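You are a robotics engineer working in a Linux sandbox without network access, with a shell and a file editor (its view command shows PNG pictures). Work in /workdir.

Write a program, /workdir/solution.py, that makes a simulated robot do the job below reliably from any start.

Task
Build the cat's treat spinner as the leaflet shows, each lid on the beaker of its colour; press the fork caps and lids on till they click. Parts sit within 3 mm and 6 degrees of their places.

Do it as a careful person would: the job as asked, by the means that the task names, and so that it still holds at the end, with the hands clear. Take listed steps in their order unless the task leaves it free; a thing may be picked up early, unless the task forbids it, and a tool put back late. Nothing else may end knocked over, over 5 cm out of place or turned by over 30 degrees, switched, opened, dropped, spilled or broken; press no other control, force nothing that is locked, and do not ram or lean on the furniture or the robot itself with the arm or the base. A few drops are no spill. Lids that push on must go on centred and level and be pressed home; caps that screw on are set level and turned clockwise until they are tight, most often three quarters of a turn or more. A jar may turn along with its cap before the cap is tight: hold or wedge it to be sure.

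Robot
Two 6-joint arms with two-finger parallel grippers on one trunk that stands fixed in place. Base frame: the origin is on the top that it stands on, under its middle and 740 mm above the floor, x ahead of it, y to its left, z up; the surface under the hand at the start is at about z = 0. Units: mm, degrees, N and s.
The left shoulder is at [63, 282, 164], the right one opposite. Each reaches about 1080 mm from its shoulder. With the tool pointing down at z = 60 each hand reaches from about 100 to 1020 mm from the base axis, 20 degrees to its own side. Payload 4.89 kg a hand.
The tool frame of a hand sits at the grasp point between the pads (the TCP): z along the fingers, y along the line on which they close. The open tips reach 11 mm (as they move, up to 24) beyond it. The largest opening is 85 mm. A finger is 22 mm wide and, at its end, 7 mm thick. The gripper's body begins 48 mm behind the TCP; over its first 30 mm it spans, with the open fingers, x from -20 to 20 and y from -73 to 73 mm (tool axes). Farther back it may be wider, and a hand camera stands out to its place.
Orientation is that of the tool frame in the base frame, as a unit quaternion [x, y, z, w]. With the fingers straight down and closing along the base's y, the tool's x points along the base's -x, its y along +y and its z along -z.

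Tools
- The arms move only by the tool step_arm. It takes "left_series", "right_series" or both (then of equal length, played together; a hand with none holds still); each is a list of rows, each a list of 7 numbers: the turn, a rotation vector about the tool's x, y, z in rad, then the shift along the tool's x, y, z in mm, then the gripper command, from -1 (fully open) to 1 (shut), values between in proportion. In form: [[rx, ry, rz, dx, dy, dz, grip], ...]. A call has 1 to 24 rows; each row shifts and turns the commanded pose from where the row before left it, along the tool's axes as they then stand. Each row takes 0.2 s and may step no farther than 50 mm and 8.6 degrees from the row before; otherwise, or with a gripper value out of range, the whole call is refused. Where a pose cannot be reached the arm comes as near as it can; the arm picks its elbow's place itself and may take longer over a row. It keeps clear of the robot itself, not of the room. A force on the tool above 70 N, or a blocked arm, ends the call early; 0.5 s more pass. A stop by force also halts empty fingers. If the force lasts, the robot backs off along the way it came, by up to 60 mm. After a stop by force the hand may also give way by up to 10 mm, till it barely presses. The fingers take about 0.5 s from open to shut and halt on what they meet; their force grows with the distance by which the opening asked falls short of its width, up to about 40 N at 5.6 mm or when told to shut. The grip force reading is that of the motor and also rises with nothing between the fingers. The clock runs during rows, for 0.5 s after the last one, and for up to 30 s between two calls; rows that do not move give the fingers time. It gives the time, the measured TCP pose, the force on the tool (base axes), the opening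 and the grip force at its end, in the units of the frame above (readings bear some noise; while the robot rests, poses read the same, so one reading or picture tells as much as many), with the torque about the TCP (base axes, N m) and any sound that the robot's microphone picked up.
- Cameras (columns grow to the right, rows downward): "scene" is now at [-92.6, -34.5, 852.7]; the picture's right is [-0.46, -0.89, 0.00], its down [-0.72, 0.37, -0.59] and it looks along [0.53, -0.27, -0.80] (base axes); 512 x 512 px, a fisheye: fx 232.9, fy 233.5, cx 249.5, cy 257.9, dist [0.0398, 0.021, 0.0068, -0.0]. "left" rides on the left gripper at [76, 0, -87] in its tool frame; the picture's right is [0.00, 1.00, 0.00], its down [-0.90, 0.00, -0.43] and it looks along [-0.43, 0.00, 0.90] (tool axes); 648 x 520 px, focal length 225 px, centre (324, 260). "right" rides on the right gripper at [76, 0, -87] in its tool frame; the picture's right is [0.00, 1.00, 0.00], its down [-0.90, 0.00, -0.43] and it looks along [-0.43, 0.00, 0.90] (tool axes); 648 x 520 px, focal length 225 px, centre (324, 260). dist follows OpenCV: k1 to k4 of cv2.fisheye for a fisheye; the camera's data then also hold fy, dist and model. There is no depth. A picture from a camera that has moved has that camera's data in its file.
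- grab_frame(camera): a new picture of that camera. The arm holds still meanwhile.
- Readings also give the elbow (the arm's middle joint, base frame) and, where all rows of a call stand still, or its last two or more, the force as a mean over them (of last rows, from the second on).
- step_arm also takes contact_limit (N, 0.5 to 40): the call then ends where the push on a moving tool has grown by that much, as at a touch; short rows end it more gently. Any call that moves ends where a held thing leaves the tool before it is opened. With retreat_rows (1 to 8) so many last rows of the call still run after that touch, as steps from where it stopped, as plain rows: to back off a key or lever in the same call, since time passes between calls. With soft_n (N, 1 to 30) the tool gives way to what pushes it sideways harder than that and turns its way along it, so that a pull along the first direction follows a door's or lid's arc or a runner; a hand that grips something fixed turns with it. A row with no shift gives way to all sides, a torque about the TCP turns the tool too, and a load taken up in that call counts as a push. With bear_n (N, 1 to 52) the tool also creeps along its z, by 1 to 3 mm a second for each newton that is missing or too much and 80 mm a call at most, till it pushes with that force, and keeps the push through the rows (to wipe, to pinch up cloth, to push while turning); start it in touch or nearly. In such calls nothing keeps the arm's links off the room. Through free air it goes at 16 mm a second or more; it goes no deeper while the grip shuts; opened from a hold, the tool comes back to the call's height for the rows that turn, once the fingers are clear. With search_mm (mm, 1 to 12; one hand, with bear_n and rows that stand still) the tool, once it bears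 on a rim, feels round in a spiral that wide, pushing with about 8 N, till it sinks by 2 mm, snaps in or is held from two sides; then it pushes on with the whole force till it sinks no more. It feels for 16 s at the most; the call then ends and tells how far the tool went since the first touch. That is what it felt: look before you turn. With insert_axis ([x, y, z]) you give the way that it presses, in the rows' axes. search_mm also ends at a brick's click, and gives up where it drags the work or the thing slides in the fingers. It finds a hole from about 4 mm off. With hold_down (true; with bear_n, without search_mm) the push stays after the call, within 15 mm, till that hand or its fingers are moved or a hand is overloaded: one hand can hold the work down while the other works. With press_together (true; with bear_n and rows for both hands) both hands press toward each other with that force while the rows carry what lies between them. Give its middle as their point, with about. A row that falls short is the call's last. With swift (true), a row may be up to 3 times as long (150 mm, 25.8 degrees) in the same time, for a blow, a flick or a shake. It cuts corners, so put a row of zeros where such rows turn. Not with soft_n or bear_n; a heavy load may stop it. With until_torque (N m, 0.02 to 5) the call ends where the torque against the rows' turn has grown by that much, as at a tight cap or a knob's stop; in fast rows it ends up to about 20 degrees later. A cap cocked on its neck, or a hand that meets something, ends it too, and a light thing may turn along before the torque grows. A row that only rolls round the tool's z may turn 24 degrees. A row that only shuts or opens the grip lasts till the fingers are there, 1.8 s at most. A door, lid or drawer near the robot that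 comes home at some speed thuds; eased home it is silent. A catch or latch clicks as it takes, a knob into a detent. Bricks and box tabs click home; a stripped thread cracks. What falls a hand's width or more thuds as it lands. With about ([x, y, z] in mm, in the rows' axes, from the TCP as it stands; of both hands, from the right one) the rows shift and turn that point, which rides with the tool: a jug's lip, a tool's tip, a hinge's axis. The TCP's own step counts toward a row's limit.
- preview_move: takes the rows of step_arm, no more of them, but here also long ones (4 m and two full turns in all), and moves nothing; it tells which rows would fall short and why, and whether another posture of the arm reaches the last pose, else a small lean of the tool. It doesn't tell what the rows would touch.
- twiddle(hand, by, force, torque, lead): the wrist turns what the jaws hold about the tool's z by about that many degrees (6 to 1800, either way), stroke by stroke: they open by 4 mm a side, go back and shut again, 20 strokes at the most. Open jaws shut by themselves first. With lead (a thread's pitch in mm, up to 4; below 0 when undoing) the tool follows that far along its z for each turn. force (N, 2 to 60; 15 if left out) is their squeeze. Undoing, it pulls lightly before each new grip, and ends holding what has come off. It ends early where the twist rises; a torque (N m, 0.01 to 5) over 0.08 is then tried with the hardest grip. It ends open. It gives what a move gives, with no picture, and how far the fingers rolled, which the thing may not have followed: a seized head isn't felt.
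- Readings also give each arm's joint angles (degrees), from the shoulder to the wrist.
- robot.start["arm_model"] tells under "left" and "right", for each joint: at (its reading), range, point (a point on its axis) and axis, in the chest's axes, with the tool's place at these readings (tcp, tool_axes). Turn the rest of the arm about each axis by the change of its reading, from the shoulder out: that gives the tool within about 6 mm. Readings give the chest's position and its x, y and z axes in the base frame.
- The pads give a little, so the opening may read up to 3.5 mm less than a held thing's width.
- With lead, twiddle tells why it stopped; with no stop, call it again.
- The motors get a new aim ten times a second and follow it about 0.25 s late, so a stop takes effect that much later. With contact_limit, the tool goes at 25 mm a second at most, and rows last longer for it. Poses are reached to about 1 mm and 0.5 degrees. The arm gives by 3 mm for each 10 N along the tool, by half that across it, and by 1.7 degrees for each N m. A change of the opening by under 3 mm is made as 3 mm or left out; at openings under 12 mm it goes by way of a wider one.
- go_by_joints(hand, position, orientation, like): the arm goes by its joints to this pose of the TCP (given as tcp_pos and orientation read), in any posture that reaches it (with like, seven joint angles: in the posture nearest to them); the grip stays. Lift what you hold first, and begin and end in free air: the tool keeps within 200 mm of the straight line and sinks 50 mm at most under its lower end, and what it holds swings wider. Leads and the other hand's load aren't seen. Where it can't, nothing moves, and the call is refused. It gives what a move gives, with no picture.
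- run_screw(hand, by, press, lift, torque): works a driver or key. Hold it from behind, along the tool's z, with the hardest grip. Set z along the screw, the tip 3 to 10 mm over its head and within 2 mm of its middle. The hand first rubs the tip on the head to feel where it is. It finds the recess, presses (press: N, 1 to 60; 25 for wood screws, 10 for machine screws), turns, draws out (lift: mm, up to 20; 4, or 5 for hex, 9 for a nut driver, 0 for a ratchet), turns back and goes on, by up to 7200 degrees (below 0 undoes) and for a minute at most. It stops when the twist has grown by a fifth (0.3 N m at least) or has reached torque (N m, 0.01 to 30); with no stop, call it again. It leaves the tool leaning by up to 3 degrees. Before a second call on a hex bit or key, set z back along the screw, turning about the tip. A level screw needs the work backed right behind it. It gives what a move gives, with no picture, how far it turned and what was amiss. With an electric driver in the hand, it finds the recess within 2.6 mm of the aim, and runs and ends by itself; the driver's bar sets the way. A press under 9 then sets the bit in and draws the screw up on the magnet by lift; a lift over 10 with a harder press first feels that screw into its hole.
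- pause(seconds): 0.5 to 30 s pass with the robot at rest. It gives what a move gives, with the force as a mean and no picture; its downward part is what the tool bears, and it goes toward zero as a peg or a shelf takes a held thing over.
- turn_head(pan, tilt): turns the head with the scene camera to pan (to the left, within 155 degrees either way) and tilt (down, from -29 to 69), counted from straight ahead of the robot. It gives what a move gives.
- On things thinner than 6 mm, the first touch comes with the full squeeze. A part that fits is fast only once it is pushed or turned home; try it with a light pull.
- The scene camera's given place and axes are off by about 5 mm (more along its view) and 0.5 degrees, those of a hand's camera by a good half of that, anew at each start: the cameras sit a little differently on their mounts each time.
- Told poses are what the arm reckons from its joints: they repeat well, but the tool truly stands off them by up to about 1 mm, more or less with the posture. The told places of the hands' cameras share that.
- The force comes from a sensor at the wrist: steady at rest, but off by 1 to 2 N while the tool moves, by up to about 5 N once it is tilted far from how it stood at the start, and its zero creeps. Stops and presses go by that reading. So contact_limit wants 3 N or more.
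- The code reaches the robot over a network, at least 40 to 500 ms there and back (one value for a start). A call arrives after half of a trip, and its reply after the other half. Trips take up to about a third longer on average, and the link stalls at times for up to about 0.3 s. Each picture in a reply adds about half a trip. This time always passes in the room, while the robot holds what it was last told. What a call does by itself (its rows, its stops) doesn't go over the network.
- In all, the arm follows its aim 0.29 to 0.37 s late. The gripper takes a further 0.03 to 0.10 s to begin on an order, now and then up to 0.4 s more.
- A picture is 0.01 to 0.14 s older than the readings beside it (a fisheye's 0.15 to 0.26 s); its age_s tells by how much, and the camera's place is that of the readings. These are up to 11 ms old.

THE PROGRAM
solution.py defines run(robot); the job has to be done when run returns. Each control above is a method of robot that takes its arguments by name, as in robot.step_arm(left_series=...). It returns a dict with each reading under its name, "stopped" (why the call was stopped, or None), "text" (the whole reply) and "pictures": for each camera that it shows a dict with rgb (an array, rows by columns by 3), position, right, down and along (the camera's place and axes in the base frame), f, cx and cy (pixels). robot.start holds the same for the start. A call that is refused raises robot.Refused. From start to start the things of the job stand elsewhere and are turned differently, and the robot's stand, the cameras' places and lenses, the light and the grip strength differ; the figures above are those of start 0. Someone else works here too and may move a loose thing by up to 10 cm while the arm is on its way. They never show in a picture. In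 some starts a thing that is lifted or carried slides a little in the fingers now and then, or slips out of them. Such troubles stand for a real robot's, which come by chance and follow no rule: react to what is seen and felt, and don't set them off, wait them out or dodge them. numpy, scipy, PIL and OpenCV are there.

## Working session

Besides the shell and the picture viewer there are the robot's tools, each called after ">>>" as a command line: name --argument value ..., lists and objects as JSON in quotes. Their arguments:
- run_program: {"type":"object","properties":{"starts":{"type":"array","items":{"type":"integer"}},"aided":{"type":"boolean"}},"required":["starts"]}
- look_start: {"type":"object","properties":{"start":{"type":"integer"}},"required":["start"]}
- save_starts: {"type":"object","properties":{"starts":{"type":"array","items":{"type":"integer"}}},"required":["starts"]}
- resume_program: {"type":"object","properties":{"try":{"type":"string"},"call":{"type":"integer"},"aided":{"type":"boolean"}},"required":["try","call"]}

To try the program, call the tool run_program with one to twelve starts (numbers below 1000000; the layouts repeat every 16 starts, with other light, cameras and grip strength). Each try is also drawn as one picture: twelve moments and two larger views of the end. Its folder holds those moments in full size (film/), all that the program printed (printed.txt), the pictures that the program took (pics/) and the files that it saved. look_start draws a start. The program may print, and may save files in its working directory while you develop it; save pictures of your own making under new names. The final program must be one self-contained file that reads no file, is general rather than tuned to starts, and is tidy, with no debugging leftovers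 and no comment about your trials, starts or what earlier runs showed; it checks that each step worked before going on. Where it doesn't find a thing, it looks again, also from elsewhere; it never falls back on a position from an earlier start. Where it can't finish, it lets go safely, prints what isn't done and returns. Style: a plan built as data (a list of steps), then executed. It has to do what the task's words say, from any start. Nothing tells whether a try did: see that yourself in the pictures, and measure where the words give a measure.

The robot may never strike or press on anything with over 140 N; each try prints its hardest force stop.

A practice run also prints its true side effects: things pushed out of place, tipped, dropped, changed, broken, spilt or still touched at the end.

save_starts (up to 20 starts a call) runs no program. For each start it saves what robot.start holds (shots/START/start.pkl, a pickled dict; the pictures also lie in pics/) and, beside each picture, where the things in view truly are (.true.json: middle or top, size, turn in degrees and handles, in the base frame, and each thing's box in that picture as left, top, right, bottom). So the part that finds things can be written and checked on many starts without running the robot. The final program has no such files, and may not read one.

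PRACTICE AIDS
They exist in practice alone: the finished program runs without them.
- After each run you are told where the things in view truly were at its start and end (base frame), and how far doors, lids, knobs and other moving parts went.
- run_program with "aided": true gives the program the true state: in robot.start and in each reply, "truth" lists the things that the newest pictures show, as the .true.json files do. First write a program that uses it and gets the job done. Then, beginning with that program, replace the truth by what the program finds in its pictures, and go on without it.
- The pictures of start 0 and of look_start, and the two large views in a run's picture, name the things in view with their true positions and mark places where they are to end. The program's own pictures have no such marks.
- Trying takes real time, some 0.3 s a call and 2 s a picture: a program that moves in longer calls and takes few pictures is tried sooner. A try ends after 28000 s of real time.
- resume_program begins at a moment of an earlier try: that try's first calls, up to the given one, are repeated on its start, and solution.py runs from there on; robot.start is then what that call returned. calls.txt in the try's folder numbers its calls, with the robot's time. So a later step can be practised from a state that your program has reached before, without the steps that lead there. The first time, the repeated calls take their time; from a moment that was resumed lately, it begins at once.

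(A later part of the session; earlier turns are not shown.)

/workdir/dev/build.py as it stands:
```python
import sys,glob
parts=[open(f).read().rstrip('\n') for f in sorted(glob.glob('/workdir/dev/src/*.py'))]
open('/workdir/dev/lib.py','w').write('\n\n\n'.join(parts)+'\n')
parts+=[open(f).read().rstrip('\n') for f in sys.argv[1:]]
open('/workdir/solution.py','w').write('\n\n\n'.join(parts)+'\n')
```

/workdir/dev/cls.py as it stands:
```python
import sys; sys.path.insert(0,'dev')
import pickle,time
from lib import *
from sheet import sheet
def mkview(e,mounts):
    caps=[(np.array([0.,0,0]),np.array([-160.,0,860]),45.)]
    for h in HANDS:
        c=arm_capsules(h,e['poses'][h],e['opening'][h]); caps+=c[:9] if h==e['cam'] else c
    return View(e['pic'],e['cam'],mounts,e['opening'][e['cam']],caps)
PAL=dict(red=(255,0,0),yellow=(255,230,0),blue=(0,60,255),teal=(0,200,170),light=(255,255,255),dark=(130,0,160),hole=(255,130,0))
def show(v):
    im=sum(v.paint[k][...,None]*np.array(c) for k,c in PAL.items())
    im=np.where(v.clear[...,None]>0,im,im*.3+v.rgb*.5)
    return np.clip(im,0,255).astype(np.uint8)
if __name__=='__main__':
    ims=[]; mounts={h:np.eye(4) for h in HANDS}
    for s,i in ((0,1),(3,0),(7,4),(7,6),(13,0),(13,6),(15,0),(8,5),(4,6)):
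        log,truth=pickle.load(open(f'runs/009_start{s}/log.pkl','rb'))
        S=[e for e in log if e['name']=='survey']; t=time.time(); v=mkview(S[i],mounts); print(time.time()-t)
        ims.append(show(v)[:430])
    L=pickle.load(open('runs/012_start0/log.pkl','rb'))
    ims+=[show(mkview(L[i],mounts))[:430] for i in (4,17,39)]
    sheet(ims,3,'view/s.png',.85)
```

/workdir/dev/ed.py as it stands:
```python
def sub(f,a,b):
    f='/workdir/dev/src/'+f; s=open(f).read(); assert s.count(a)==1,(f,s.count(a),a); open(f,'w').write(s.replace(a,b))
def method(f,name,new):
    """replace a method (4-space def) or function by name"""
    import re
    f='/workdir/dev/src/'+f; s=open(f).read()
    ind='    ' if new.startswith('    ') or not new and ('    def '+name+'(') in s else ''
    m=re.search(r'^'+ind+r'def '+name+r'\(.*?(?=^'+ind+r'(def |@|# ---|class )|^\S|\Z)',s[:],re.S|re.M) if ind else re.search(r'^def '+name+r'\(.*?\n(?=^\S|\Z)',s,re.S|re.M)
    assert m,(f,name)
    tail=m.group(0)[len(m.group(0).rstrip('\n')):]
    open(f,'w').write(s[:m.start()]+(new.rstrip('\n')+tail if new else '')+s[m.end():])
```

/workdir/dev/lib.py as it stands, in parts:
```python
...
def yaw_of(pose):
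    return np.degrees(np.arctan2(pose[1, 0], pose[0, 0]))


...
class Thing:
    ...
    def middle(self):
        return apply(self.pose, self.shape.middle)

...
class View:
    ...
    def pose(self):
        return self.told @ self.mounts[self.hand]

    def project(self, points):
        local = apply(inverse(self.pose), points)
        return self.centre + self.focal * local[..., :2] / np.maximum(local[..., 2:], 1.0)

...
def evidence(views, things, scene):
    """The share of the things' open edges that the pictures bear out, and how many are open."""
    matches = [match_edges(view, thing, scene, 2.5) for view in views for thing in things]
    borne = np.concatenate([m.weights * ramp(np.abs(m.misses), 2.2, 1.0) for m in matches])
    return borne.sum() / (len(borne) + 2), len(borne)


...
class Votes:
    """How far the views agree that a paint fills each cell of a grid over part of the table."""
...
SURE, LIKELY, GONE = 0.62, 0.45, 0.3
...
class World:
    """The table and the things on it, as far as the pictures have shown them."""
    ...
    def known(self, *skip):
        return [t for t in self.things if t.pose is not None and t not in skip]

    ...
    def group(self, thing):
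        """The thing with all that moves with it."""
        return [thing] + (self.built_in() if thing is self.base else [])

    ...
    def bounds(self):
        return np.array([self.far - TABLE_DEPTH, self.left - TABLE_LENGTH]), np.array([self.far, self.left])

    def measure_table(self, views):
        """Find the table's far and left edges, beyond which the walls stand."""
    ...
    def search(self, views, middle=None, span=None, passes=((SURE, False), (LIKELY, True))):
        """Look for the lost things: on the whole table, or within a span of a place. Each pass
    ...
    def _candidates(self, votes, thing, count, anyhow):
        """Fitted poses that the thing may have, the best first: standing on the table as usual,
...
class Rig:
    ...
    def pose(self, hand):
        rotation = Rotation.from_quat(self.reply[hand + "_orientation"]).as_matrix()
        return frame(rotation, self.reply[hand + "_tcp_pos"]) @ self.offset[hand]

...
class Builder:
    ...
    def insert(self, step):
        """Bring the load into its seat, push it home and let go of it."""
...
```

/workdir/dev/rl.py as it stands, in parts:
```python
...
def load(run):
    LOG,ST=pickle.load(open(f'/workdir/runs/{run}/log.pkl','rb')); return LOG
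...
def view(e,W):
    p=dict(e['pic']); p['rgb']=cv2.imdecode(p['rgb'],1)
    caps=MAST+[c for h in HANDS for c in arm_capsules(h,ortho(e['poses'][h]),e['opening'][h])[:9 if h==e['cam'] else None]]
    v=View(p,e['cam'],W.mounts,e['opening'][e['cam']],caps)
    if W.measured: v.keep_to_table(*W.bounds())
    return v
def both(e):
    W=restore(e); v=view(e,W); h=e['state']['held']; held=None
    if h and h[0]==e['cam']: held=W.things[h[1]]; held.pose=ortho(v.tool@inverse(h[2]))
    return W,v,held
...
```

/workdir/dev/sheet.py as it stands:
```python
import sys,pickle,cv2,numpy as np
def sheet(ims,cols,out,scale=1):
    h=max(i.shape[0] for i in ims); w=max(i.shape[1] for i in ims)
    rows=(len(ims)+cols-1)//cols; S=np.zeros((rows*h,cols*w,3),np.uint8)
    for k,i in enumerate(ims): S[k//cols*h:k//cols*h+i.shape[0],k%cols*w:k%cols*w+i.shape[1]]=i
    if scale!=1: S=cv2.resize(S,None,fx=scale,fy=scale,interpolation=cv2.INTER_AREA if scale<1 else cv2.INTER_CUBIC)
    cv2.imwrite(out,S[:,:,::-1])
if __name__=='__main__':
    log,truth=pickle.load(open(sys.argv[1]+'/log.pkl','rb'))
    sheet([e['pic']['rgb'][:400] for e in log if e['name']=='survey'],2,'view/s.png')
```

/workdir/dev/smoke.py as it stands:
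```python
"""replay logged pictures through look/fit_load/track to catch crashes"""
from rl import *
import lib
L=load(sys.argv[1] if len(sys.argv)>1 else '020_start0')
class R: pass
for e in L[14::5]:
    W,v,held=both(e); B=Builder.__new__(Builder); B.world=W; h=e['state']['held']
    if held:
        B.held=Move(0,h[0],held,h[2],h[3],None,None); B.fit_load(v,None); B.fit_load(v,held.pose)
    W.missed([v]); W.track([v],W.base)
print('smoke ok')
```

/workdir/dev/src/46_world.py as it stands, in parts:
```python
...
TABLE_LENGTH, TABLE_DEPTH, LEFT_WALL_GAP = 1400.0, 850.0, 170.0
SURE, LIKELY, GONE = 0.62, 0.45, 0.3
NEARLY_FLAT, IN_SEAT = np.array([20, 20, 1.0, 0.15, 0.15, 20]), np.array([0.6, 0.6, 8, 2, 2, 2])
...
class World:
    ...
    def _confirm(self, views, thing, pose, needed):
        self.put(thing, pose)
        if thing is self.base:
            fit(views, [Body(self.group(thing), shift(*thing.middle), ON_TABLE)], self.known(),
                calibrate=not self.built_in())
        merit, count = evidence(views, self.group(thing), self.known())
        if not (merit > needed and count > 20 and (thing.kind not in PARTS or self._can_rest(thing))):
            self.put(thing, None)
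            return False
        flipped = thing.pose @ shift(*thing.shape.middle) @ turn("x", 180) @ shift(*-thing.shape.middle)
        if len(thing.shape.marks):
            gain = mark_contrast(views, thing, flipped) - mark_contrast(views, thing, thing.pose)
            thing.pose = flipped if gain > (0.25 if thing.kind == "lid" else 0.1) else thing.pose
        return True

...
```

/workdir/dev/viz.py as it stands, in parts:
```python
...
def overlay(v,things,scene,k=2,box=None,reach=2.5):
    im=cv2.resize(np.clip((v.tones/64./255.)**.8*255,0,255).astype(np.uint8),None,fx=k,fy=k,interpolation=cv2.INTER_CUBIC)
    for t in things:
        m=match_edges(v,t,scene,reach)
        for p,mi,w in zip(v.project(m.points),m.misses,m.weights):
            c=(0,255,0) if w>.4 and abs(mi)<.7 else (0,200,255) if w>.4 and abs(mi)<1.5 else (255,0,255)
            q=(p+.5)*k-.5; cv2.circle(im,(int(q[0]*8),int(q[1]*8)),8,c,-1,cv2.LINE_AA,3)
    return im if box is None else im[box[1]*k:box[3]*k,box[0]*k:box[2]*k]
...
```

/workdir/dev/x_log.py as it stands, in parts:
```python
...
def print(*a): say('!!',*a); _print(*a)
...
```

```bash
cd /workdir/dev; cat rl.py | head -30; cat > /tmp/lf.py <<'EOF'
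import sys; sys.path.insert(0,'/workdir/dev')
from rl import *
import json,glob
for n in (1,4,5,6,7,13,14,15):
    L=load(f'028_start{n}'); p=L[-1]['state']['poses'][1]
    T=[x for f in glob.glob(f'/workdir/shots/{n}/pics/*.true.json') for x in json.load(open(f))['things'] if x['name']=='leaflet']
    print(n,None if p is None else (p[:3,3].round(),round(yaw_of(p))),T and (T[0]['centre'],T[0]['yaw']))
EOF
cd /workdir; python3 /tmp/lf.py
```

```text
"""read traced runs"""
from viz import *
import glob
def load(run):
    LOG,ST=pickle.load(open(f'/workdir/runs/{run}/log.pkl','rb')); return LOG
def ortho(p): return None if p is None else frame(Rotation.from_matrix(p[:3,:3]).as_matrix(),p[:3,3])
def restore(e):
    st=e['state']; W=World(); W.mounts.update(st['mounts']); W.far,W.left=st['far'],st['left']; W.measured=W.far<1500
    for t,p,s in zip(W.things,st['poses'],st['seats']): t.pose,t.seat=ortho(p),s
    return W
def view(e,W):
    p=dict(e['pic']); p['rgb']=cv2.imdecode(p['rgb'],1)
    caps=MAST+[c for h in HANDS for c in arm_capsules(h,ortho(e['poses'][h]),e['opening'][h])[:9 if h==e['cam'] else None]]
    v=View(p,e['cam'],W.mounts,e['opening'][e['cam']],caps)
    if W.measured: v.keep_to_table(*W.bounds())
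    return v
def both(e):
    W=restore(e); v=view(e,W); h=e['state']['held']; held=None
    if h and h[0]==e['cam']: held=W.things[h[1]]; held.pose=ortho(v.tool@inverse(h[2]))
    return W,v,held
def tpose(t,truth):
    C=[x for x in truth if NAME.get(x['name'],x['name'])==t.name]; c=min(C,key=lambda x:np.linalg.norm(t.middle-x['centre'])); return c
def rgb(e): return cv2.imdecode(e['pic']['rgb'],1)
1 (array([633., -29.,   1.]), -92) []
4 (array([640., 156.,   1.]), -85) ([637.0, 155.0, 133.0], -85.0)
5 (array([625., -27.,   1.]), -89) ([624.0, -27.0, 133.0], -89.0)
6 (array([647., -33.,   1.]), -90) ([646.0, -32.0, 133.0], -90.0)
7 (array([ 630., -121.,    1.]), -92) []
13 (array([631., 126.,   1.]), -84) []
14 (array([624., -28.,   1.]), -90) []
15 (array([ 505., -257.,    1.]), -90) []
```

```bash
cd /workdir/dev; cat viz.py | head -40; cat > /tmp/lf2.py <<'EOF'
import sys; sys.path.insert(0,'/workdir/dev')
from rl import *
for run in sys.argv[1:]:
    L=[e for e in load(run) if e['name']=='survey']
    W=World(); V=[view(e,W) for e in L[:8]]; W.measure_table(V); lf=W.things[1]; W.things=W.things[:2]
    W.search(V,passes=[(SURE,False)]); print(run,'first',None if lf.pose is None else (lf.pose[:2,3].round(),round(yaw_of(lf.pose))))
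    V+=[view(e,W) for e in L[8:14]]; lf.pose=None
    votes=Votes(V,*W.bounds())
    for p in W._candidates(votes,lf,1,True):
        lf.pose=p; print('   ',p[:3,3].round(),round(yaw_of(p)),'%.2f/%d'%evidence(V,[lf],W.known()))
EOF
cd /workdir; python3 /tmp/lf2.py 028_start1 028_start5 028_start15 028_start13
```

```text
import sys; sys.path.insert(0,'dev')
import pickle,time
from lib import *
from sheet import sheet
from cls import mkview,show
np.set_printoptions(suppress=True,precision=2,linewidth=200)
def overlay(v,things,scene,k=2,box=None,reach=2.5):
    im=cv2.resize(np.clip((v.tones/64./255.)**.8*255,0,255).astype(np.uint8),None,fx=k,fy=k,interpolation=cv2.INTER_CUBIC)
    for t in things:
        m=match_edges(v,t,scene,reach)
        for p,mi,w in zip(v.project(m.points),m.misses,m.weights):
            c=(0,255,0) if w>.4 and abs(mi)<.7 else (0,200,255) if w>.4 and abs(mi)<1.5 else (255,0,255)
            q=(p+.5)*k-.5; cv2.circle(im,(int(q[0]*8),int(q[1]*8)),8,c,-1,cv2.LINE_AA,3)
    return im if box is None else im[box[1]*k:box[3]*k,box[0]*k:box[2]*k]
def around(v,t,scene,r=60,size=400):
    u=v.project(t.middle[None])[0]; x=int(np.clip(u[0]-r,0,648-2*r)); y=int(np.clip(u[1]-r,0,520-2*r))
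    return cv2.resize(overlay(v,[t],scene,4,(x,y,x+2*r,y+2*r)),(size,size),interpolation=cv2.INTER_AREA)
NAME={'spinner base':'base','treat trough':'trough','fork cap':'cap'}
def from_truth(truth):
    things=make_things()
    for t in truth:
        n=NAME.get(t['name'],t['name'])
        if t['tilt']>3: continue
        c=[x for x in things if x.name==n and x.pose is None]
        if c: c[0].pose=flat(*t['centre'][:2],t['yaw'],t['foot_top_z'][0])
    return [t for t in things if t.pose is not None]
028_start1 first (array([633., -29.]), -92)
    [633. -29.   1.] -92 0.67/462
    [ 90. 283.   1.] 0 0.19/473
028_start5 first None
    [622. -28.   1.] -89 0.41/462
    [660.  -7.   1.] 97 0.08/354
028_start15 first (array([ 505., -258.]), -90)
    [ 505. -257.    1.] -90 0.60/543
    [ 504. -359.    6.] 90 0.23/491
028_start13 first (array([631., 126.]), -84)
    [631. 125.   1.] -84 0.65/421
    [644. 110.   1.] 91 0.09/372
```

```bash
cd /workdir; cat > /tmp/e4.py <<'EOF'
import sys; sys.path.insert(0,'/workdir/dev')
from ed import *
sub('46_world.py','''        if not (merit > needed and count''','''        merit += FAINT_OUTLINE * (thing.kind == "leaflet")
        if not (merit > needed and count''')
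sub('46_world.py','SURE, LIKELY, GONE = 0.62, 0.45, 0.3','SURE, LIKELY, GONE, FAINT_OUTLINE = 0.62, 0.45, 0.3, 0.15')
EOF
python3 /tmp/e4.py; python3 dev/build.py dev/x_log.py; python3 dev/smoke.py; timeout 100 python3 dev/t_plan.py 3 | cut -c1-200
```

```text
smoke ok
3 6s rows 1408 | tt l | uu l | uu l | uu l30 | uu l | rb l | yb r | bb r | cc r | cc r | cc r | cc l | rl r | yl r | bl l15
```

>>> run_program --starts '[102,104,105,106,107,108,111,101]' --aided true

```text
start 102: the program ran to its end; ended at 740 s after 464 calls; force stops 0; side effects: none; picture: runs/030_start102/film.png
truly, at the start (base frame, mm): spinner base middle [253.0, -45.0, 14.0], turned -91.0 degrees; treat trough middle [333.0, 275.0, 11.0], turned -87.0 degrees; upright middle [558.0, 343.0, 57.0], turned 41.0 degrees; upright middle [482.0, 7.0, 57.0], turned 77.0 degrees; upright middle [417.0, 194.0, 57.0], turned -1.0 degrees; upright middle [202.0, 335.0, 57.0], turned -76.0 degrees; red beaker middle [476.0, -79.0, 40.0], turned 114.0 degrees; yellow beaker middle [356.0, -297.0, 40.0], turned 127.0 degrees; blue beaker middle [485.0, -243.0, 40.0], turned 145.0 degrees; fork cap middle [425.0, 377.0, 9.0], turned 37.0 degrees; fork cap middle [242.0, 500.0, 9.0], turned 135.0 degrees; fork cap middle [63.0, 69.0, 9.0], turned 117.0 degrees; yellow lid middle [187.0, -289.0, 8.0], turned 1.0 degrees; blue lid middle [384.0, -481.0, 8.0], turned -129.0 degrees; leaflet middle [646.0, -32.0, 133.0], turned -90.0 degrees
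truly, at the end (base frame, mm): spinner base middle [253.0, -45.0, 14.0], turned -91.0 degrees; treat trough middle [207.0, -45.0, 31.0], turned 89.0 degrees; upright middle [283.0, -89.0, 66.0], turned -91.0 degrees; upright middle [285.0, 83.0, 66.0], turned 89.0 degrees; upright middle [284.0, -3.0, 66.0], turned 89.0 degrees; upright middle [282.0, -175.0, 66.0], turned 89.0 degrees; red beaker middle [285.0, 41.0, 91.0], turned 89.0 degrees; yellow beaker middle [284.0, -46.0, 91.0], turned 89.0 degrees; blue beaker middle [283.0, -131.0, 91.0], turned 89.0 degrees; fork cap middle [285.0, 83.0, 125.0], turned -91.0 degrees; fork cap middle [284.0, -3.0, 125.0], turned -90.0 degrees; fork cap middle [282.0, -175.0, 125.0], turned 90.0 degrees; fork cap middle [283.0, -89.0, 125.0], turned -91.0 degrees; red lid middle [285.0, 41.0, 131.0], turned -72.0 degrees; yellow lid middle [284.0, -46.0, 131.0], turned -9.0 degrees; blue lid middle [283.0, -131.0, 131.0], turned -1.0 degrees
trough: the trough is not in the fingers
cap: things are not as they were round the cap

start 104: the program ran to its end; ended at 700 s after 434 calls; force stops 0; side effects: none; picture: runs/030_start104/film.png
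truly, at the start (base frame, mm): spinner base middle [298.0, -182.0, 14.0], turned -27.0 degrees; treat trough middle [416.0, 170.0, 11.0], turned -74.0 degrees; upright middle [278.0, 202.0, 57.0], turned -87.0 degrees; upright middle [541.0, 17.0, 57.0], turned -8.0 degrees; upright middle [316.0, 263.0, 57.0], turned 172.0 degrees; upright middle [450.0, 347.0, 57.0], turned 89.0 degrees; red beaker middle [446.0, -407.0, 40.0], turned -56.0 degrees; yellow beaker middle [348.0, -393.0, 40.0], turned 106.0 degrees; blue beaker middle [495.0, -556.0, 40.0], turned -124.0 degrees; fork cap middle [270.0, 9.0, 9.0], turned -50.0 degrees; fork cap middle [523.0, 214.0, 9.0], turned 156.0 degrees; fork cap middle [272.0, 97.0, 9.0], turned 75.0 degrees; fork cap middle [387.0, 354.0, 9.0], turned -76.0 degrees; yellow lid middle [172.0, -504.0, 8.0], turned -113.0 degrees; blue lid middle [336.0, -563.0, 8.0], turned 42.0 degrees; leaflet middle [647.0, -235.0, 133.0], turned -94.0 degrees
truly, at the end (base frame, mm): spinner base middle [298.0, -182.0, 14.0], turned -27.0 degrees; treat trough middle [277.0, -223.0, 31.0], turned 153.0 degrees; upright middle [350.0, -174.0, 66.0], turned -27.0 degrees; upright middle [273.0, -135.0, 66.0], turned -27.0 degrees; upright middle [197.0, -97.0, 66.0], turned 153.0 degrees; upright middle [427.0, -213.0, 66.0], turned 153.0 degrees; red beaker middle [236.0, -116.0, 91.0], turned -27.0 degrees; yellow beaker middle [312.0, -155.0, 91.0], turned 153.0 degrees; blue beaker middle [389.0, -195.0, 91.0], turned -27.0 degrees; fork cap middle [273.0, -135.0, 125.0], turned 153.0 degrees; fork cap middle [350.0, -175.0, 125.0], turned 153.0 degrees; fork cap middle [197.0, -97.0, 125.0], turned -27.0 degrees; fork cap middle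 [427.0, -213.0, 125.0], turned -27.0 degrees; red lid middle [236.0, -116.0, 131.0], turned -57.0 degrees; yellow lid middle [312.0, -155.0, 131.0], turned -137.0 degrees; blue lid middle [389.0, -195.0, 131.0], turned 69.0 degrees
trough: things are not as they were round the trough
upright: things are not as they were round the upright
cap: the cap stuck 6 mm above its seat

start 105: the program ran to its end; ended at 784 s after 496 calls; force stops 0; side effects: none; picture: runs/030_start105/film.png
truly, at the start (base frame, mm): spinner base middle [275.0, -136.0, 14.0], turned 170.0 degrees; treat trough middle [289.0, 303.0, 11.0], turned -63.0 degrees; upright middle [438.0, 65.0, 57.0], turned 113.0 degrees; upright middle [495.0, -150.0, 57.0], turned -125.0 degrees; upright middle [139.0, 15.0, 57.0], turned 11.0 degrees; upright middle [449.0, 227.0, 57.0], turned -86.0 degrees; red beaker middle [535.0, -328.0, 40.0], turned -143.0 degrees; yellow beaker middle [414.0, -352.0, 40.0], turned -83.0 degrees; blue beaker middle [513.0, -450.0, 40.0], turned 92.0 degrees; fork cap middle [414.0, 161.0, 9.0], turned -100.0 degrees; fork cap middle [518.0, 422.0, 9.0], turned -103.0 degrees; fork cap middle [256.0, 60.0, 9.0], turned 61.0 degrees; fork cap middle [473.0, 145.0, 9.0], turned -148.0 degrees; blue lid middle [364.0, -535.0, 8.0], turned -15.0 degrees; leaflet middle [636.0, -29.0, 133.0], turned -88.0 degrees
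truly, at the end (base frame, mm): spinner base middle [275.0, -138.0, 14.0], turned 169.0 degrees; treat trough middle [283.0, -93.0, 31.0], turned 170.0 degrees; upright middle [227.0, -159.0, 66.0], turned -11.0 degrees; upright middle [396.0, -191.0, 66.0], turned 169.0 degrees; upright middle [312.0, -175.0, 66.0], turned -11.0 degrees; upright middle [143.0, -144.0, 66.0], turned -11.0 degrees; red beaker middle [354.0, -183.0, 91.0], turned 169.0 degrees; yellow beaker middle [270.0, -167.0, 91.0], turned -11.0 degrees; blue beaker middle [186.0, -151.0, 91.0], turned 170.0 degrees; fork cap middle [227.0, -159.0, 125.0], turned 170.0 degrees; fork cap middle [143.0, -144.0, 125.0], turned 169.0 degrees; fork cap middle [396.0, -191.0, 125.0], turned -11.0 degrees; fork cap middle [312.0, -175.0, 125.0], turned 170.0 degrees; red lid middle [354.0, -183.0, 131.0], turned 96.0 degrees; yellow lid middle [270.0, -167.0, 131.0], turned -98.0 degrees; blue lid middle [186.0, -151.0, 131.0], turned 17.0 degrees
upright: things are not as they were round the upright
upright: things are not as they were round the upright
red beaker: things are not as they were round the red beaker
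yellow lid: things are not as they were round the yellow lid
yellow lid: things are not as they were round the yellow lid
yellow lid: things are not as they were round the yellow lid
yellow lid: things are not as they were round the yellow lid

start 106: the program ran to its end; ended at 535 s after 418 calls; force stops 0; side effects: none; picture: runs/030_start106/film.png
truly, at the start (base frame, mm): spinner base middle [285.0, -114.0, 14.0], turned -2.0 degrees; treat trough middle [497.0, 358.0, 11.0], turned -4.0 degrees; upright middle [476.0, 136.0, 57.0], turned 78.0 degrees; upright middle [171.0, 54.0, 57.0], turned -89.0 degrees; upright middle [275.0, 300.0, 57.0], turned -174.0 degrees; upright middle [194.0, 199.0, 57.0], turned -70.0 degrees; red beaker middle [466.0, -361.0, 40.0], turned -126.0 degrees; yellow beaker middle [258.0, -312.0, 40.0], turned -59.0 degrees; blue beaker middle [468.0, -528.0, 40.0], turned -128.0 degrees; fork cap middle [309.0, 201.0, 9.0], turned -113.0 degrees; fork cap middle [244.0, 46.0, 9.0], turned 178.0 degrees; fork cap middle [500.0, 206.0, 9.0], turned -29.0 degrees; fork cap middle [350.0, 136.0, 9.0], turned 2.0 degrees; red lid middle [310.0, -447.0, 8.0], turned 79.0 degrees; yellow lid middle [370.0, -360.0, 8.0], turned 80.0 degrees; blue lid middle [277.0, -550.0, 8.0], turned -70.0 degrees
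truly, at the end (base frame, mm): spinner base middle [285.0, -114.0, 14.0], turned -2.0 degrees; treat trough middle [284.0, -160.0, 31.0], turned -2.0 degrees; upright middle [415.0, -89.0, 66.0], turned -2.0 degrees; upright middle [243.0, -82.0, 66.0], turned -2.0 degrees; upright middle [157.0, -79.0, 66.0], turned 178.0 degrees; upright middle [329.0, -86.0, 66.0], turned -2.0 degrees; red beaker middle [201.0, -81.0, 91.0], turned 178.0 degrees; yellow beaker middle [287.0, -84.0, 91.0], turned -2.0 degrees; blue beaker middle [373.0, -87.0, 91.0], turned 178.0 degrees; fork cap middle [243.0, -82.0, 125.0], turned 178.0 degrees; fork cap middle [157.0, -79.0, 125.0], turned 178.0 degrees; fork cap middle [415.0, -89.0, 125.0], turned -2.0 degrees; fork cap middle [329.0, -86.0, 125.0], turned -3.0 degrees; red lid middle [201.0, -81.0, 131.0], turned 121.0 degrees; yellow lid middle [287.0, -84.0, 131.0], turned 105.0 degrees; blue lid middle [373.0, -87.0, 131.0], turned -11.0 degrees
upright: things are not as they were round the upright
yellow lid: things are not as they were round the yellow lid

start 107: the program ran to its end; ended at 1153 s after 745 calls; force stops 0; side effects: none; picture: runs/030_start107/film.png
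truly, at the start (base frame, mm): spinner base middle [299.0, 65.0, 14.0], turned -90.0 degrees; treat trough middle [305.0, 399.0, 11.0], turned -91.0 degrees; upright middle [439.0, 369.0, 57.0], turned 71.0 degrees; upright middle [512.0, 582.0, 57.0], turned 2.0 degrees; upright middle [111.0, 131.0, 57.0], turned 139.0 degrees; red beaker middle [541.0, -208.0, 40.0], turned -28.0 degrees; yellow beaker middle [461.0, 46.0, 40.0], turned -61.0 degrees; blue beaker middle [489.0, -322.0, 40.0], turned -177.0 degrees; fork cap middle [462.0, 305.0, 9.0], turned -126.0 degrees; fork cap middle [495.0, 171.0, 9.0], turned -6.0 degrees; fork cap middle [91.0, 198.0, 9.0], turned 3.0 degrees; fork cap middle [228.0, 363.0, 9.0], turned 30.0 degrees; red lid middle [135.0, -172.0, 8.0], turned 37.0 degrees; yellow lid middle [326.0, -269.0, 8.0], turned 16.0 degrees; blue lid middle [414.0, -424.0, 8.0], turned 123.0 degrees; leaflet middle [638.0, 111.0, 133.0], turned -86.0 degrees
truly, at the end (base frame, mm): spinner base middle [299.0, 65.0, 14.0], turned -90.0 degrees; treat trough middle [253.0, 65.0, 31.0], turned -90.0 degrees; upright middle [329.0, -64.0, 66.0], turned 90.0 degrees; upright middle [329.0, 107.0, 66.0], turned 90.0 degrees; upright middle [330.0, 193.0, 66.0], turned 90.0 degrees; upright middle [329.0, 22.0, 66.0], turned -90.0 degrees; red beaker middle [330.0, 150.0, 91.0], turned -90.0 degrees; yellow beaker middle [329.0, 64.0, 91.0], turned -91.0 degrees; blue beaker middle [329.0, -21.0, 91.0], turned -90.0 degrees; fork cap middle [330.0, 193.0, 125.0], turned -90.0 degrees; fork cap middle [329.0, -64.0, 125.0], turned 90.0 degrees; fork cap middle [329.0, 22.0, 125.0], turned 90.0 degrees; fork cap middle [329.0, 107.0, 125.0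], turned 89.0 degrees; red lid middle [330.0, 150.0, 131.0], turned 21.0 degrees; yellow lid middle [329.0, 64.0, 131.0], turned -11.0 degrees; blue lid middle [329.0, -21.0, 131.0], turned -129.0 degrees
upright: things are not as they were round the upright
upright: the upright is not in the fingers
upright: things are not as they were round the upright
upright: things are not as they were round the upright
upright: things are not as they were round the upright
upright: the upright stuck 7 mm above its seat
cap: the cap is not in the fingers
cap: things are not as they were round the cap
cap: things are not as they were round the cap
cap: the cap stuck 6 mm above its seat
cap: the cap stuck 6 mm above its seat
cap: the cap stuck 7 mm above its seat

start 108: the program ran to its end; ended at 610 s after 415 calls; force stops 0; side effects: none; picture: runs/030_start108/film.png
truly, at the start (base frame, mm): spinner base middle [311.0, -27.0, 14.0], turned -89.0 degrees; treat trough middle [539.0, 247.0, 11.0], turned 0.0 degrees; upright middle [189.0, 318.0, 57.0], turned -171.0 degrees; upright middle [384.0, 210.0, 57.0], turned 26.0 degrees; upright middle [102.0, 172.0, 57.0], turned -114.0 degrees; red beaker middle [464.0, -17.0, 40.0], turned -32.0 degrees; yellow beaker middle [564.0, -362.0, 40.0], turned 66.0 degrees; blue beaker middle [452.0, -433.0, 40.0], turned -160.0 degrees; fork cap middle [111.0, 18.0, 9.0], turned -165.0 degrees; fork cap middle [320.0, 216.0, 9.0], turned -65.0 degrees; fork cap middle [459.0, 325.0, 9.0], turned -82.0 degrees; fork cap middle [105.0, 111.0, 9.0], turned -82.0 degrees; red lid middle [316.0, -355.0, 8.0], turned 106.0 degrees; yellow lid middle [205.0, -364.0, 8.0], turned -105.0 degrees; blue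 lid middle [468.0, -290.0, 8.0], turned -93.0 degrees; leaflet middle [638.0, -41.0, 133.0], turned -86.0 degrees
truly, at the end (base frame, mm): spinner base middle [311.0, -27.0, 14.0], turned -89.0 degrees; treat trough middle [265.0, -27.0, 31.0], turned -89.0 degrees; upright middle [341.0, -69.0, 66.0], turned -89.0 degrees; upright middle [338.0, 103.0, 66.0], turned -89.0 degrees; upright middle [343.0, -155.0, 66.0], turned 91.0 degrees; upright middle [340.0, 17.0, 66.0], turned -89.0 degrees; red beaker middle [339.0, 61.0, 91.0], turned -89.0 degrees; yellow beaker middle [341.0, -27.0, 91.0], turned 91.0 degrees; blue beaker middle [342.0, -113.0, 91.0], turned -89.0 degrees; fork cap middle [343.0, -155.0, 125.0], turned 91.0 degrees; fork cap middle [341.0, -69.0, 125.0], turned 91.0 degrees; fork cap middle [340.0, 17.0, 125.0], turned -89.0 degrees; fork cap middle [338.0, 103.0, 125.0], turned -89.0 degrees; red lid middle [339.0, 61.0, 131.0], turned -154.0 degrees; yellow lid middle [341.0, -27.0, 131.0], turned -64.0 degrees; blue lid middle [342.0, -113.0, 131.0], turned -132.0 degrees
upright: things are not as they were round the upright

start 111: the program ran to its end; ended at 1176 s after 730 calls; force stops 0; side effects: none; picture: runs/030_start111/film.png
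truly, at the start (base frame, mm): spinner base middle [65.0, -155.0, 14.0], turned 178.0 degrees; treat trough middle [372.0, 310.0, 11.0], turned -149.0 degrees; upright middle [311.0, -171.0, 57.0], turned 63.0 degrees; upright middle [429.0, 95.0, 57.0], turned 177.0 degrees; upright middle [344.0, 177.0, 57.0], turned 158.0 degrees; upright middle [162.0, 207.0, 57.0], turned 75.0 degrees; red beaker middle [337.0, -457.0, 40.0], turned -9.0 degrees; yellow beaker middle [167.0, -318.0, 40.0], turned -19.0 degrees; blue beaker middle [160.0, -663.0, 40.0], turned 110.0 degrees; fork cap middle [36.0, 173.0, 9.0], turned -6.0 degrees; fork cap middle [127.0, 15.0, 9.0], turned -111.0 degrees; fork cap middle [309.0, -111.0, 9.0], turned -79.0 degrees; fork cap middle [344.0, -55.0, 9.0], turned 21.0 degrees; red lid middle [-64.0, -359.0, 8.0], turned 30.0 degrees; yellow lid middle [269.0, -553.0, 8.0], turned 41.0 degrees; blue lid middle [12.0, -668.0, 8.0], turned 114.0 degrees
truly, at the end (base frame, mm): spinner base middle [65.0, -155.0, 14.0], turned 178.0 degrees; treat trough middle [67.0, -109.0, 31.0], turned 177.0 degrees; upright middle [192.0, -190.0, 66.0], turned 178.0 degrees; upright middle [106.0, -187.0, 66.0], turned 177.0 degrees; red beaker middle [148.0, -189.0, 91.0], turned -2.0 degrees; yellow beaker middle [63.0, -185.0, 91.0], turned -3.0 degrees; blue beaker middle [-24.0, -181.0, 91.0], turned 178.0 degrees; fork cap middle [36.0, 173.0, 9.0], turned -6.0 degrees; fork cap middle [-65.0, -179.0, 125.0], turned -2.0 degrees; fork cap middle [16.0, -183.0, 126.0], turned 178.0 degrees; fork cap middle [192.0, -190.0, 125.0], turned -3.0 degrees; red lid middle [-64.0, -359.0, 8.0], turned 30.0 degrees; yellow lid middle [445.0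, 59.0, 8.0], turned 54.0 degrees; blue lid middle [386.0, 141.0, 8.0], turned 175.0 degrees; leaflet middle [504.0, -255.0, 133.0], turned -90.0 degrees
upright: things are not as they were round the upright
blue beaker: things are not as they were round the yellow beaker
yellow beaker: the blue lid is not in the fingers
cap: things are not as they were round the cap
cap: the cap did not click
cap: the cap did not click
cap: the cap did not click
cap: the cap did not click
cap: the cap did not click
cap: the cap did not click
cap: the cap did not click
cap: the cap did not click
cap: the cap did not click
cap: the cap did not click
cap: the cap did not click
cap: the cap did not click
cap: the cap did not click
cap: the cap did not click
cap: the cap did not click
cap: the cap did not click
cap: the cap did not click
cap: the cap did not click
cap: the cap did not click
Stopped: the cap could not be built in. Not built in: cap, cap, blue lid, red lid, yellow lid.

start 101: the program ran to its end; ended at 555 s after 400 calls; force stops 0; side effects: none; picture: runs/030_start101/film.png
truly, at the start (base frame, mm): spinner base middle [301.0, 41.0, 14.0], turned -89.0 degrees; treat trough middle [536.0, 387.0, 11.0], turned -20.0 degrees; upright middle [249.0, 247.0, 57.0], turned 65.0 degrees; upright middle [509.0, 259.0, 57.0], turned 51.0 degrees; upright middle [177.0, 280.0, 57.0], turned -47.0 degrees; red beaker middle [407.0, -303.0, 40.0], turned 163.0 degrees; yellow beaker middle [454.0, -92.0, 40.0], turned -81.0 degrees; blue beaker middle [354.0, -481.0, 40.0], turned -132.0 degrees; fork cap middle [137.0, 103.0, 9.0], turned -47.0 degrees; fork cap middle [478.0, 205.0, 9.0], turned 143.0 degrees; fork cap middle [413.0, 480.0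, 9.0], turned 99.0 degrees; red lid middle [265.0, -236.0, 8.0], turned 162.0 degrees; yellow lid middle [125.0, -255.0, 8.0], turned 92.0 degrees; blue lid middle [542.0, -379.0, 8.0], turned 177.0 degrees; leaflet middle [624.0, -27.0, 133.0], turned -89.0 degrees
truly, at the end (base frame, mm): spinner base middle [301.0, 41.0, 14.0], turned -89.0 degrees; treat trough middle [255.0, 40.0, 31.0], turned -89.0 degrees; upright middle [330.0, 85.0, 66.0], turned -89.0 degrees; upright middle [329.0, 170.0, 66.0], turned -89.0 degrees; upright middle [332.0, -2.0, 66.0], turned -89.0 degrees; upright middle [333.0, -87.0, 66.0], turned -89.0 degrees; red beaker middle [329.0, 127.0, 91.0], turned 91.0 degrees; yellow beaker middle [331.0, 41.0, 91.0], turned -89.0 degrees; blue beaker middle [332.0, -44.0, 91.0], turned -90.0 degrees; fork cap middle [329.0, 170.0, 125.0], turned -90.0 degrees; fork cap middle [333.0, -87.0, 125.0], turned -88.0 degrees; fork cap middle [330.0, 85.0, 125.0], turned 91.0 degrees; fork cap middle [332.0, -2.0, 125.0], turned -89.0 degrees; red lid middle [329.0, 127.0, 131.0], turned 138.0 degrees; yellow lid middle [331.0, 41.0, 131.0], turned 130.0 degrees; blue lid middle [332.0, -44.0, 131.0], turned -75.0 degrees
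```

```bash
cd /workdir; grep -n "STEP" runs/030_start111/trace.txt | tail -4; awk '/^STEP cap/{n++} n>=3' runs/030_start111/trace.txt | head -42 | cut -c1-200
```

```text
109:STEP yellow beaker call 288 pic 86 t=538
135:STEP cap call 363 pic 105 t=666
148:STEP cap call 386 pic 111 t=702
161:STEP cap call 409 pic 117 t=740
STEP cap call 409 pic 117 t=740
 take cap [308.5, -111.0, 8.5] right cost 0.5 tilt 0/0 park (0, 360, 400) 
!! cap: things are not as they were round the cap
 examine [309.0, -111.0, 8.5] pic 119 call 415
 take cap [302.9, -183.9, 8.5] right cost 0.5 tilt 0/0 park (0, 360, 400) 
   ref  125 [-0.0, -0.0, -0.0, 0.0, -0.0, -0.0] ev 0.00/24 ([-0.5, 3.5, -0.5], 0.2, 0.3, 0)
   took: moved [0.3, 3.1] w 36.8
   load 126 [-0.0, -0.0, -4.6, -0.0, 0.0, 0.0] ev 0.56/28 ([3.3, -1.0, -4.9], -0.5, 0.4, 0)
   aim base [0.3, 0.2, 0.5, 0.1, -0.2, 0.1] ev 0.74/391 host [0.1, 0.1] ([-0.6, -1.0, -0.1], -0.4, 0.1, 0)
   load 127 [-0.0, 0.0, 0.0, 0.0, 0.0, -0.0] ev 0.58/28 ([3.7, -0.9, -4.3], -0.4, 0.4, 0)
   aim base [0.0, -0.0, 0.2, -0.0, -0.0, -0.0] ev 0.74/307 host [-0.1, 0.2] ([-0.6, -1.0, 0.1], -0.4, 0.1, 0)
    . 443 [('contact_limit', 6)] touch  F [0.3, 0.1, 0.5] w 36.8 
   lower 6 -> [-0.2, 1.1, 1.1] clicks 0
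    . 444 [('contact_limit', 24)] touch  F [0.7, -0.7, 1.2] w 36.8 
   lower 24 -> [1.1, 1.6, 0.9] clicks 0
   released ([4.1, -1.1, -2.4], 0.6, 0.1, 13)
   sits cap [0.1, 0.0, -4.9, 0.1, -0.2, 0.1] ev 0.32/40
   PRESS
    . 450 [('contact_limit', 25)] touch  F [0.6, -1.3, 3.7] w 12.3 
    . 451 [('contact_limit', 40)] touch  F [0.3, -1.2, 4.4] w 12.3 
   sits cap [0.3, 0.2, -9.8, 0.2, -0.0, 0.2] ev 0.27/38
 examine [19.8, -183.9, 125.9] pic 130 call 454
   sits cap [1.6, 0.4, -0.5, 0.2, -0.6, 1.6] ev 0.56/128
!! cap: the cap did not click
   PRESS
    . 468 [('contact_limit', 25)] touch  F [0.3, -0.3, 1.7] w 12.3 
    . 469 [('contact_limit', 40)] touch  F [0.6, -0.9, 4.2] w 8.1 
   sits cap [0.7, 0.2, 8.0, -0.8, 0.3, -0.3] ev 0.73/48
 examine [19.6, -183.4, 125.3] pic 135 call 472
   sits cap [2.0, -0.2, -0.4, -0.3, -0.5, 0.8] ev 0.48/136
!! cap: the cap did not click
   PRESS
    . 485 [('contact_limit', 25)] touch  F [0.2, -0.8, 1.8] w 11.6 
    . 486 [('contact_limit', 40)] touch  F [0.4, -1.0, 3.5] w 12.0 
   sits cap [0.2, 0.1, -6.2, -0.1, -0.2, -0.4] ev 0.17/40
 examine [20.2, -184.1, 125.7] pic 140 call 489
   sits cap [1.8, -0.5, -0.5, -0.7, -0.5, 0.1] ev 0.49/135
!! cap: the cap did not click
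   PRESS
    . 504 [('contact_limit', 25)] touch  F [0.3, -0.8, 2.1] w 11.6 
    . 505 [('contact_limit', 40)] touch  F [0.5, -0.7, 3.3] w 12.0 
   sits cap [0.6, 0.3, 8.3, -1.0, 0.4, 0.1] ev 0.72/48
```

```bash
cd /workdir; sed -n '/^STEP yellow lid/,/^STEP blue/p' runs/030_start105/trace.txt | cut -c1-170 | head -24; grep -E "^(STEP| take|!!|END| exam|    \*)" runs/030_start107/trace.txt | grep -v snap | cut -c1-150 | head -62
```

```text
STEP yellow lid call 381 pic 109 t=703
 take yellow lid [176.8, -304.6, 8.0] left cost 1.2 tilt 0/0 park (30, 230, 580) 
!! yellow lid: things are not as they were round the yellow lid
 examine [275.2, -136.6, 12.2] pic 110 call 386
 take yellow lid [175.6, -305.9, 8.0] left cost 0.8 tilt 0/0 park (30, 230, 580) 
!! yellow lid: things are not as they were round the yellow lid
 examine [274.5, -137.8, 13.5] pic 116 call 402
 take yellow lid [175.7, -305.5, 8.0] left cost 0.9 tilt 0/0 park (30, 230, 580) 
!! yellow lid: things are not as they were round the yellow lid
 examine [274.4, -137.8, 13.5] pic 122 call 418
 take yellow lid [175.8, -306.1, 8.0] left cost 0.9 tilt 0/0 park (30, 230, 580) 
!! yellow lid: things are not as they were round the yellow lid
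 examine [274.4, -137.5, 13.5] pic 128 call 435
 take yellow lid [175.3, -305.9, 8.0] left cost 2.0 tilt 15/14 park (30, 230, 580) 
   ref  134 [-0.2, -0.4, -0.6, 0.0, 0.0, -0.0] ev 0.67/16 ([-0.4, -0.4, -0.0], 0, 0.1, 0)
   took: moved [0.6, 0.1] w 56.8
   load 135 [0.0, 0.0, 0.0, 0.0, -0.0, -0.0] ev 0.77/21 ([-0.8, -0.3, 0.5], 0, 0.2, 0)
   aim base [0.4, 0.7, -0.4, -0.0, -0.1, 0.2] ev 0.75/295 host [0.0, 0.2] ([-0.9, -0.3, -0.9], 0.6, 0.1, 0)
   load 136 [0.0, -0.0, -2.4, -0.0, 0.0, -0.0] ev 0.70/16 ([-0.6, -0.1, -2.3], 0, 0.2, 0)
   aim base [-0.0, -0.1, 0.3, -0.0, -0.0, 0.1] ev 0.75/186 host [0.4, 0.4] ([-0.9, -0.3, -0.7], 0.7, 0.1, 0)
    . 464 [('contact_limit', 6)] touch  F [0.1, 0.2, 1.0] w 56.8 
   lower 6 -> [0.1, -0.3, -0.9] clicks 0
    * 465 [('contact_limit', 24)] None snap F [-1.2, 1.8, 19.0] w 56.8 
   lower 24 -> [0.8, -0.7, -2.2] clicks 1
 examine [509.9, 577.5, 57.8] pic 14 call 34
STEP trough call 43 pic 18 t=138
 examine [462.9, 305.2, 8.5] pic 18 call 43
 take trough [305.5, 399.5, 11.0] right cost 1.0 tilt 0/0 park (0, 230, 580) 
STEP upright call 78 pic 28 t=195
 take upright [111.8, 131.0, 56.5] left cost 0.7 tilt 0/0 park (0, 360, 400) 
STEP upright call 103 pic 34 t=234
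 take upright [510.7, 583.0, 56.5] left cost 0.3 tilt 0/0 park (0, 360, 400) 
!! upright: things are not as they were round the upright
 examine [510.7, 583.0, 56.5] pic 35 call 105
 take upright [439.3, 369.8, 56.5] left cost 0.8 tilt 0/0 park (0, 360, 400) 
    * 160 [] stopped in row 4 (left hand): the held thing left the tool; the commanded pose is now the measured one  F [0.1, -0.1, -0.5] w 0.0 
!! upright: the upright is not in the fingers
 examine [439.0, 368.8, 205.8] pic 59 call 160
 take upright [512.0, 582.9, 56.5] left cost 0.9 tilt 0/0 park (0, 360, 400) 
!! upright: things are not as they were round the upright
 examine [512.0, 582.9, 56.5] pic 64 call 171
 take upright [510.8, 583.1, 56.5] left cost 1.2 tilt 14/14 park (0, 360, 400) 
!! upright: things are not as they were round the upright
 examine [510.8, 583.1, 56.5] pic 69 call 182
 examine [462.1, 305.4, 8.5] pic 73 call 190
 take upright [511.1, 583.1, 56.5] left cost 1.3 tilt 0/0 park (0, 360, 400) 
!! upright: things are not as they were round the upright
 examine [511.1, 583.7, 56.5] pic 79 call 204
 take upright [511.0, 582.9, 56.5] left cost 1.5 tilt 0/0 park (0, 360, 400) 
STEP upright call 238 pic 89 t=476
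 examine [462.3, 305.5, 8.5] pic 89 call 238
 take upright [220.9, 439.6, 56.5] left cost 3.0 tilt 14/14 park (0, 360, 400) 
    * 266 [('bear_n', 14), ('search_mm', 4)] stopped in row 3 (left hand): it sank and bears again, or is held from two sides; the commanded pose is n
!! upright: the upright stuck 7 mm above its seat
    * 278 [('bear_n', 14), ('search_mm', 4)] stopped in row 3 (left hand): it sank and bears again, or is held from two sides; the commanded pose is n
STEP upright call 282 pic 101 t=560
 take upright [368.7, 429.4, 9.0] left cost 9.5 tilt 0/89 park (0, 360, 400) relay [490.9, 454.2, 9.0]
 take upright [442.9, 425.8, 9.0] right cost 6.0 tilt 30/59 park (0, 360, 400) relay [442.0, 426.0, 0.0]
 take upright [440.8, 428.5, 56.5] left cost 0.8 tilt 0/0 park (0, 360, 400) 
STEP red beaker call 355 pic 117 t=678
 take red beaker [542.3, -208.7, 40.0] left cost 0.7 tilt 0/0 park (-25, 360, 400) 
STEP yellow beaker call 378 pic 123 t=712
 take yellow beaker [462.7, 45.3, 40.0] left cost 0.3 tilt 0/0 park (-25, 360, 400) 
STEP blue beaker call 400 pic 129 t=745
 take blue beaker [491.2, -322.7, 40.0] right cost 0.6 tilt 0/0 park (0, 360, 400) 
STEP cap call 423 pic 135 t=780
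 take cap [495.9, 171.2, 8.5] left cost 0.7 tilt 0/0 park (-25, 360, 400) 
    * 437 [] stopped in row 7 (left hand): the held thing left the tool; the commanded pose is now the measured one thud F [-0.5, -0.3, -0.6] w 0.0 
!! cap: the cap is not in the fingers
 examine [406.1, 181.7, 188.5] pic 138 call 437
 take cap [462.0, 305.3, 8.5] left cost 0.6 tilt 0/0 park (-25, 360, 400) 
STEP cap call 468 pic 148 t=854
 take cap [227.8, 364.2, 8.5] right cost 1.1 tilt 0/0 park (30, 230, 580) 
STEP cap call 493 pic 154 t=916
 take cap [91.4, 196.8, 8.5] right cost 0.8 tilt 0/0 park (-90, 360, 400) 
STEP cap call 518 pic 160 t=957
 take cap [492.8, 147.5, 12.2] left cost 4.5 tilt 49/44 park (-25, 360, 400) 
!! cap: things are not as they were round the cap
 examine [492.8, 147.5, 12.2] pic 161 call 522
 take cap [493.0, 148.1, 11.8] left cost 7.9 tilt 44/44 park (-25, 360, 400) 
!! cap: things are not as they were round the cap
 examine [492.4, 148.8, 11.8] pic 167 call 537
 take cap [492.7, 148.1, 11.8] left cost 6.3 tilt 45/45 park (-25, 360, 400) 
!! cap: the cap stuck 6 mm above its seat
!! cap: the cap stuck 6 mm above its seat
!! cap: the cap stuck 7 mm above its seat
```

```bash
cd /workdir; cat > dev/t_see.py <<'EOF'
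"""t_see.py out run:pic:thingindex|name[:r] ... : crops with overlay, pic is 1-based as in trace"""
from rl import *
tiles=[]; C={}
for a in sys.argv[2:]:
    run,n,name,*r=a.split(':'); L=C.get(run) or C.setdefault(run,load(run)); e=L[int(n)-1]; W,v,held=both(e)
    c=[t for t in W.known() if t.name.replace(' ','')==name] if name!='held' else [held]
    t=min(c,key=lambda t:np.linalg.norm(t.middle-v.tool[:3,3])) if len(r)<2 else min(c,key=lambda t:np.linalg.norm(t.middle[:2]-np.array(r[1:3],float)))
    g=W.group(t); ev=evidence([v],g,W.known()); R=int(r[0]) if r else 60
    u=v.project(t.middle[None])[0]; x=int(np.clip(u[0]-R,0,648-2*R)); y=int(np.clip(u[1]-R,0,max(424-2*R,0)))
    im=cv2.resize(overlay(v,g,W.known(),4,(x,y,x+2*R,y+2*R)),(400,400),interpolation=cv2.INTER_AREA)
    cv2.putText(im,'%s %s %.2f/%d'%(run[4:],n,*ev),(4,16),0,.55,(255,255,255),2); tiles.append(im)
while len(tiles)%3: tiles.append(tiles[0]*0)
cv2.imwrite(f'/workdir/view/{sys.argv[1]}.png',np.vstack([np.hstack(tiles[i:i+3]) for i in range(0,len(tiles),3)])[...,::-1])
EOF
python3 dev/t_see.py a 030_start111:123:cap 030_start111:124:cap 030_start111:125:held 030_start111:126:held 030_start111:127:held 030_start105:110:base:200 030_start107:35:upright:90 030_start107:161:cap 030_start107:89:cap:60:462:305
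```

```text
Traceback (most recent call last):
  File "/workdir/dev/t_see.py", line 7, in <module>
    t=min(c,key=lambda t:np.linalg.norm(t.middle-v.tool[:3,3])) if len(r)<2 else min(c,key=lambda t:np.linalg.norm(t.middle[:2]-np.array(r[1:3],float)))
      ~~~^^^^^^^^^^^^^^^^^^^^^^^^^^^^^^^^^^^^^^^^^^^^^^^^^^^^^^
  File "/workdir/dev/t_see.py", line 7, in <lambda>
    t=min(c,key=lambda t:np.linalg.norm(t.middle-v.tool[:3,3])) if len(r)<2 else min(c,key=lambda t:np.linalg.norm(t.middle[:2]-np.array(r[1:3],float)))
                                        ^^^^^^^^
AttributeError: 'NoneType' object has no attribute 'middle'
```

View /workdir/view/a.png

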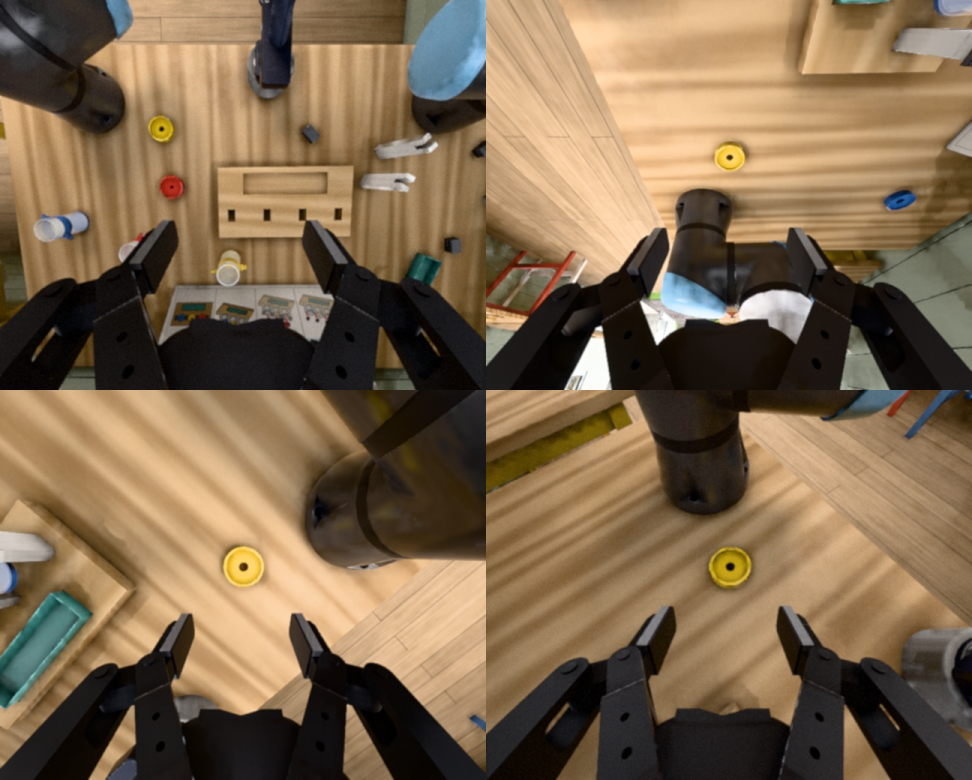

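```bash
cd /workdir; python3 dev/t_see.py a 030_start111:124:cap 030_start111:125:cap 030_start111:126:held 030_start111:127:held 030_start111:128:held 030_start105:110:base:200 030_start107:35:upright:90 030_start107:161:cap 030_start107:89:cap:60:462:305
```

```text
(no output)
```

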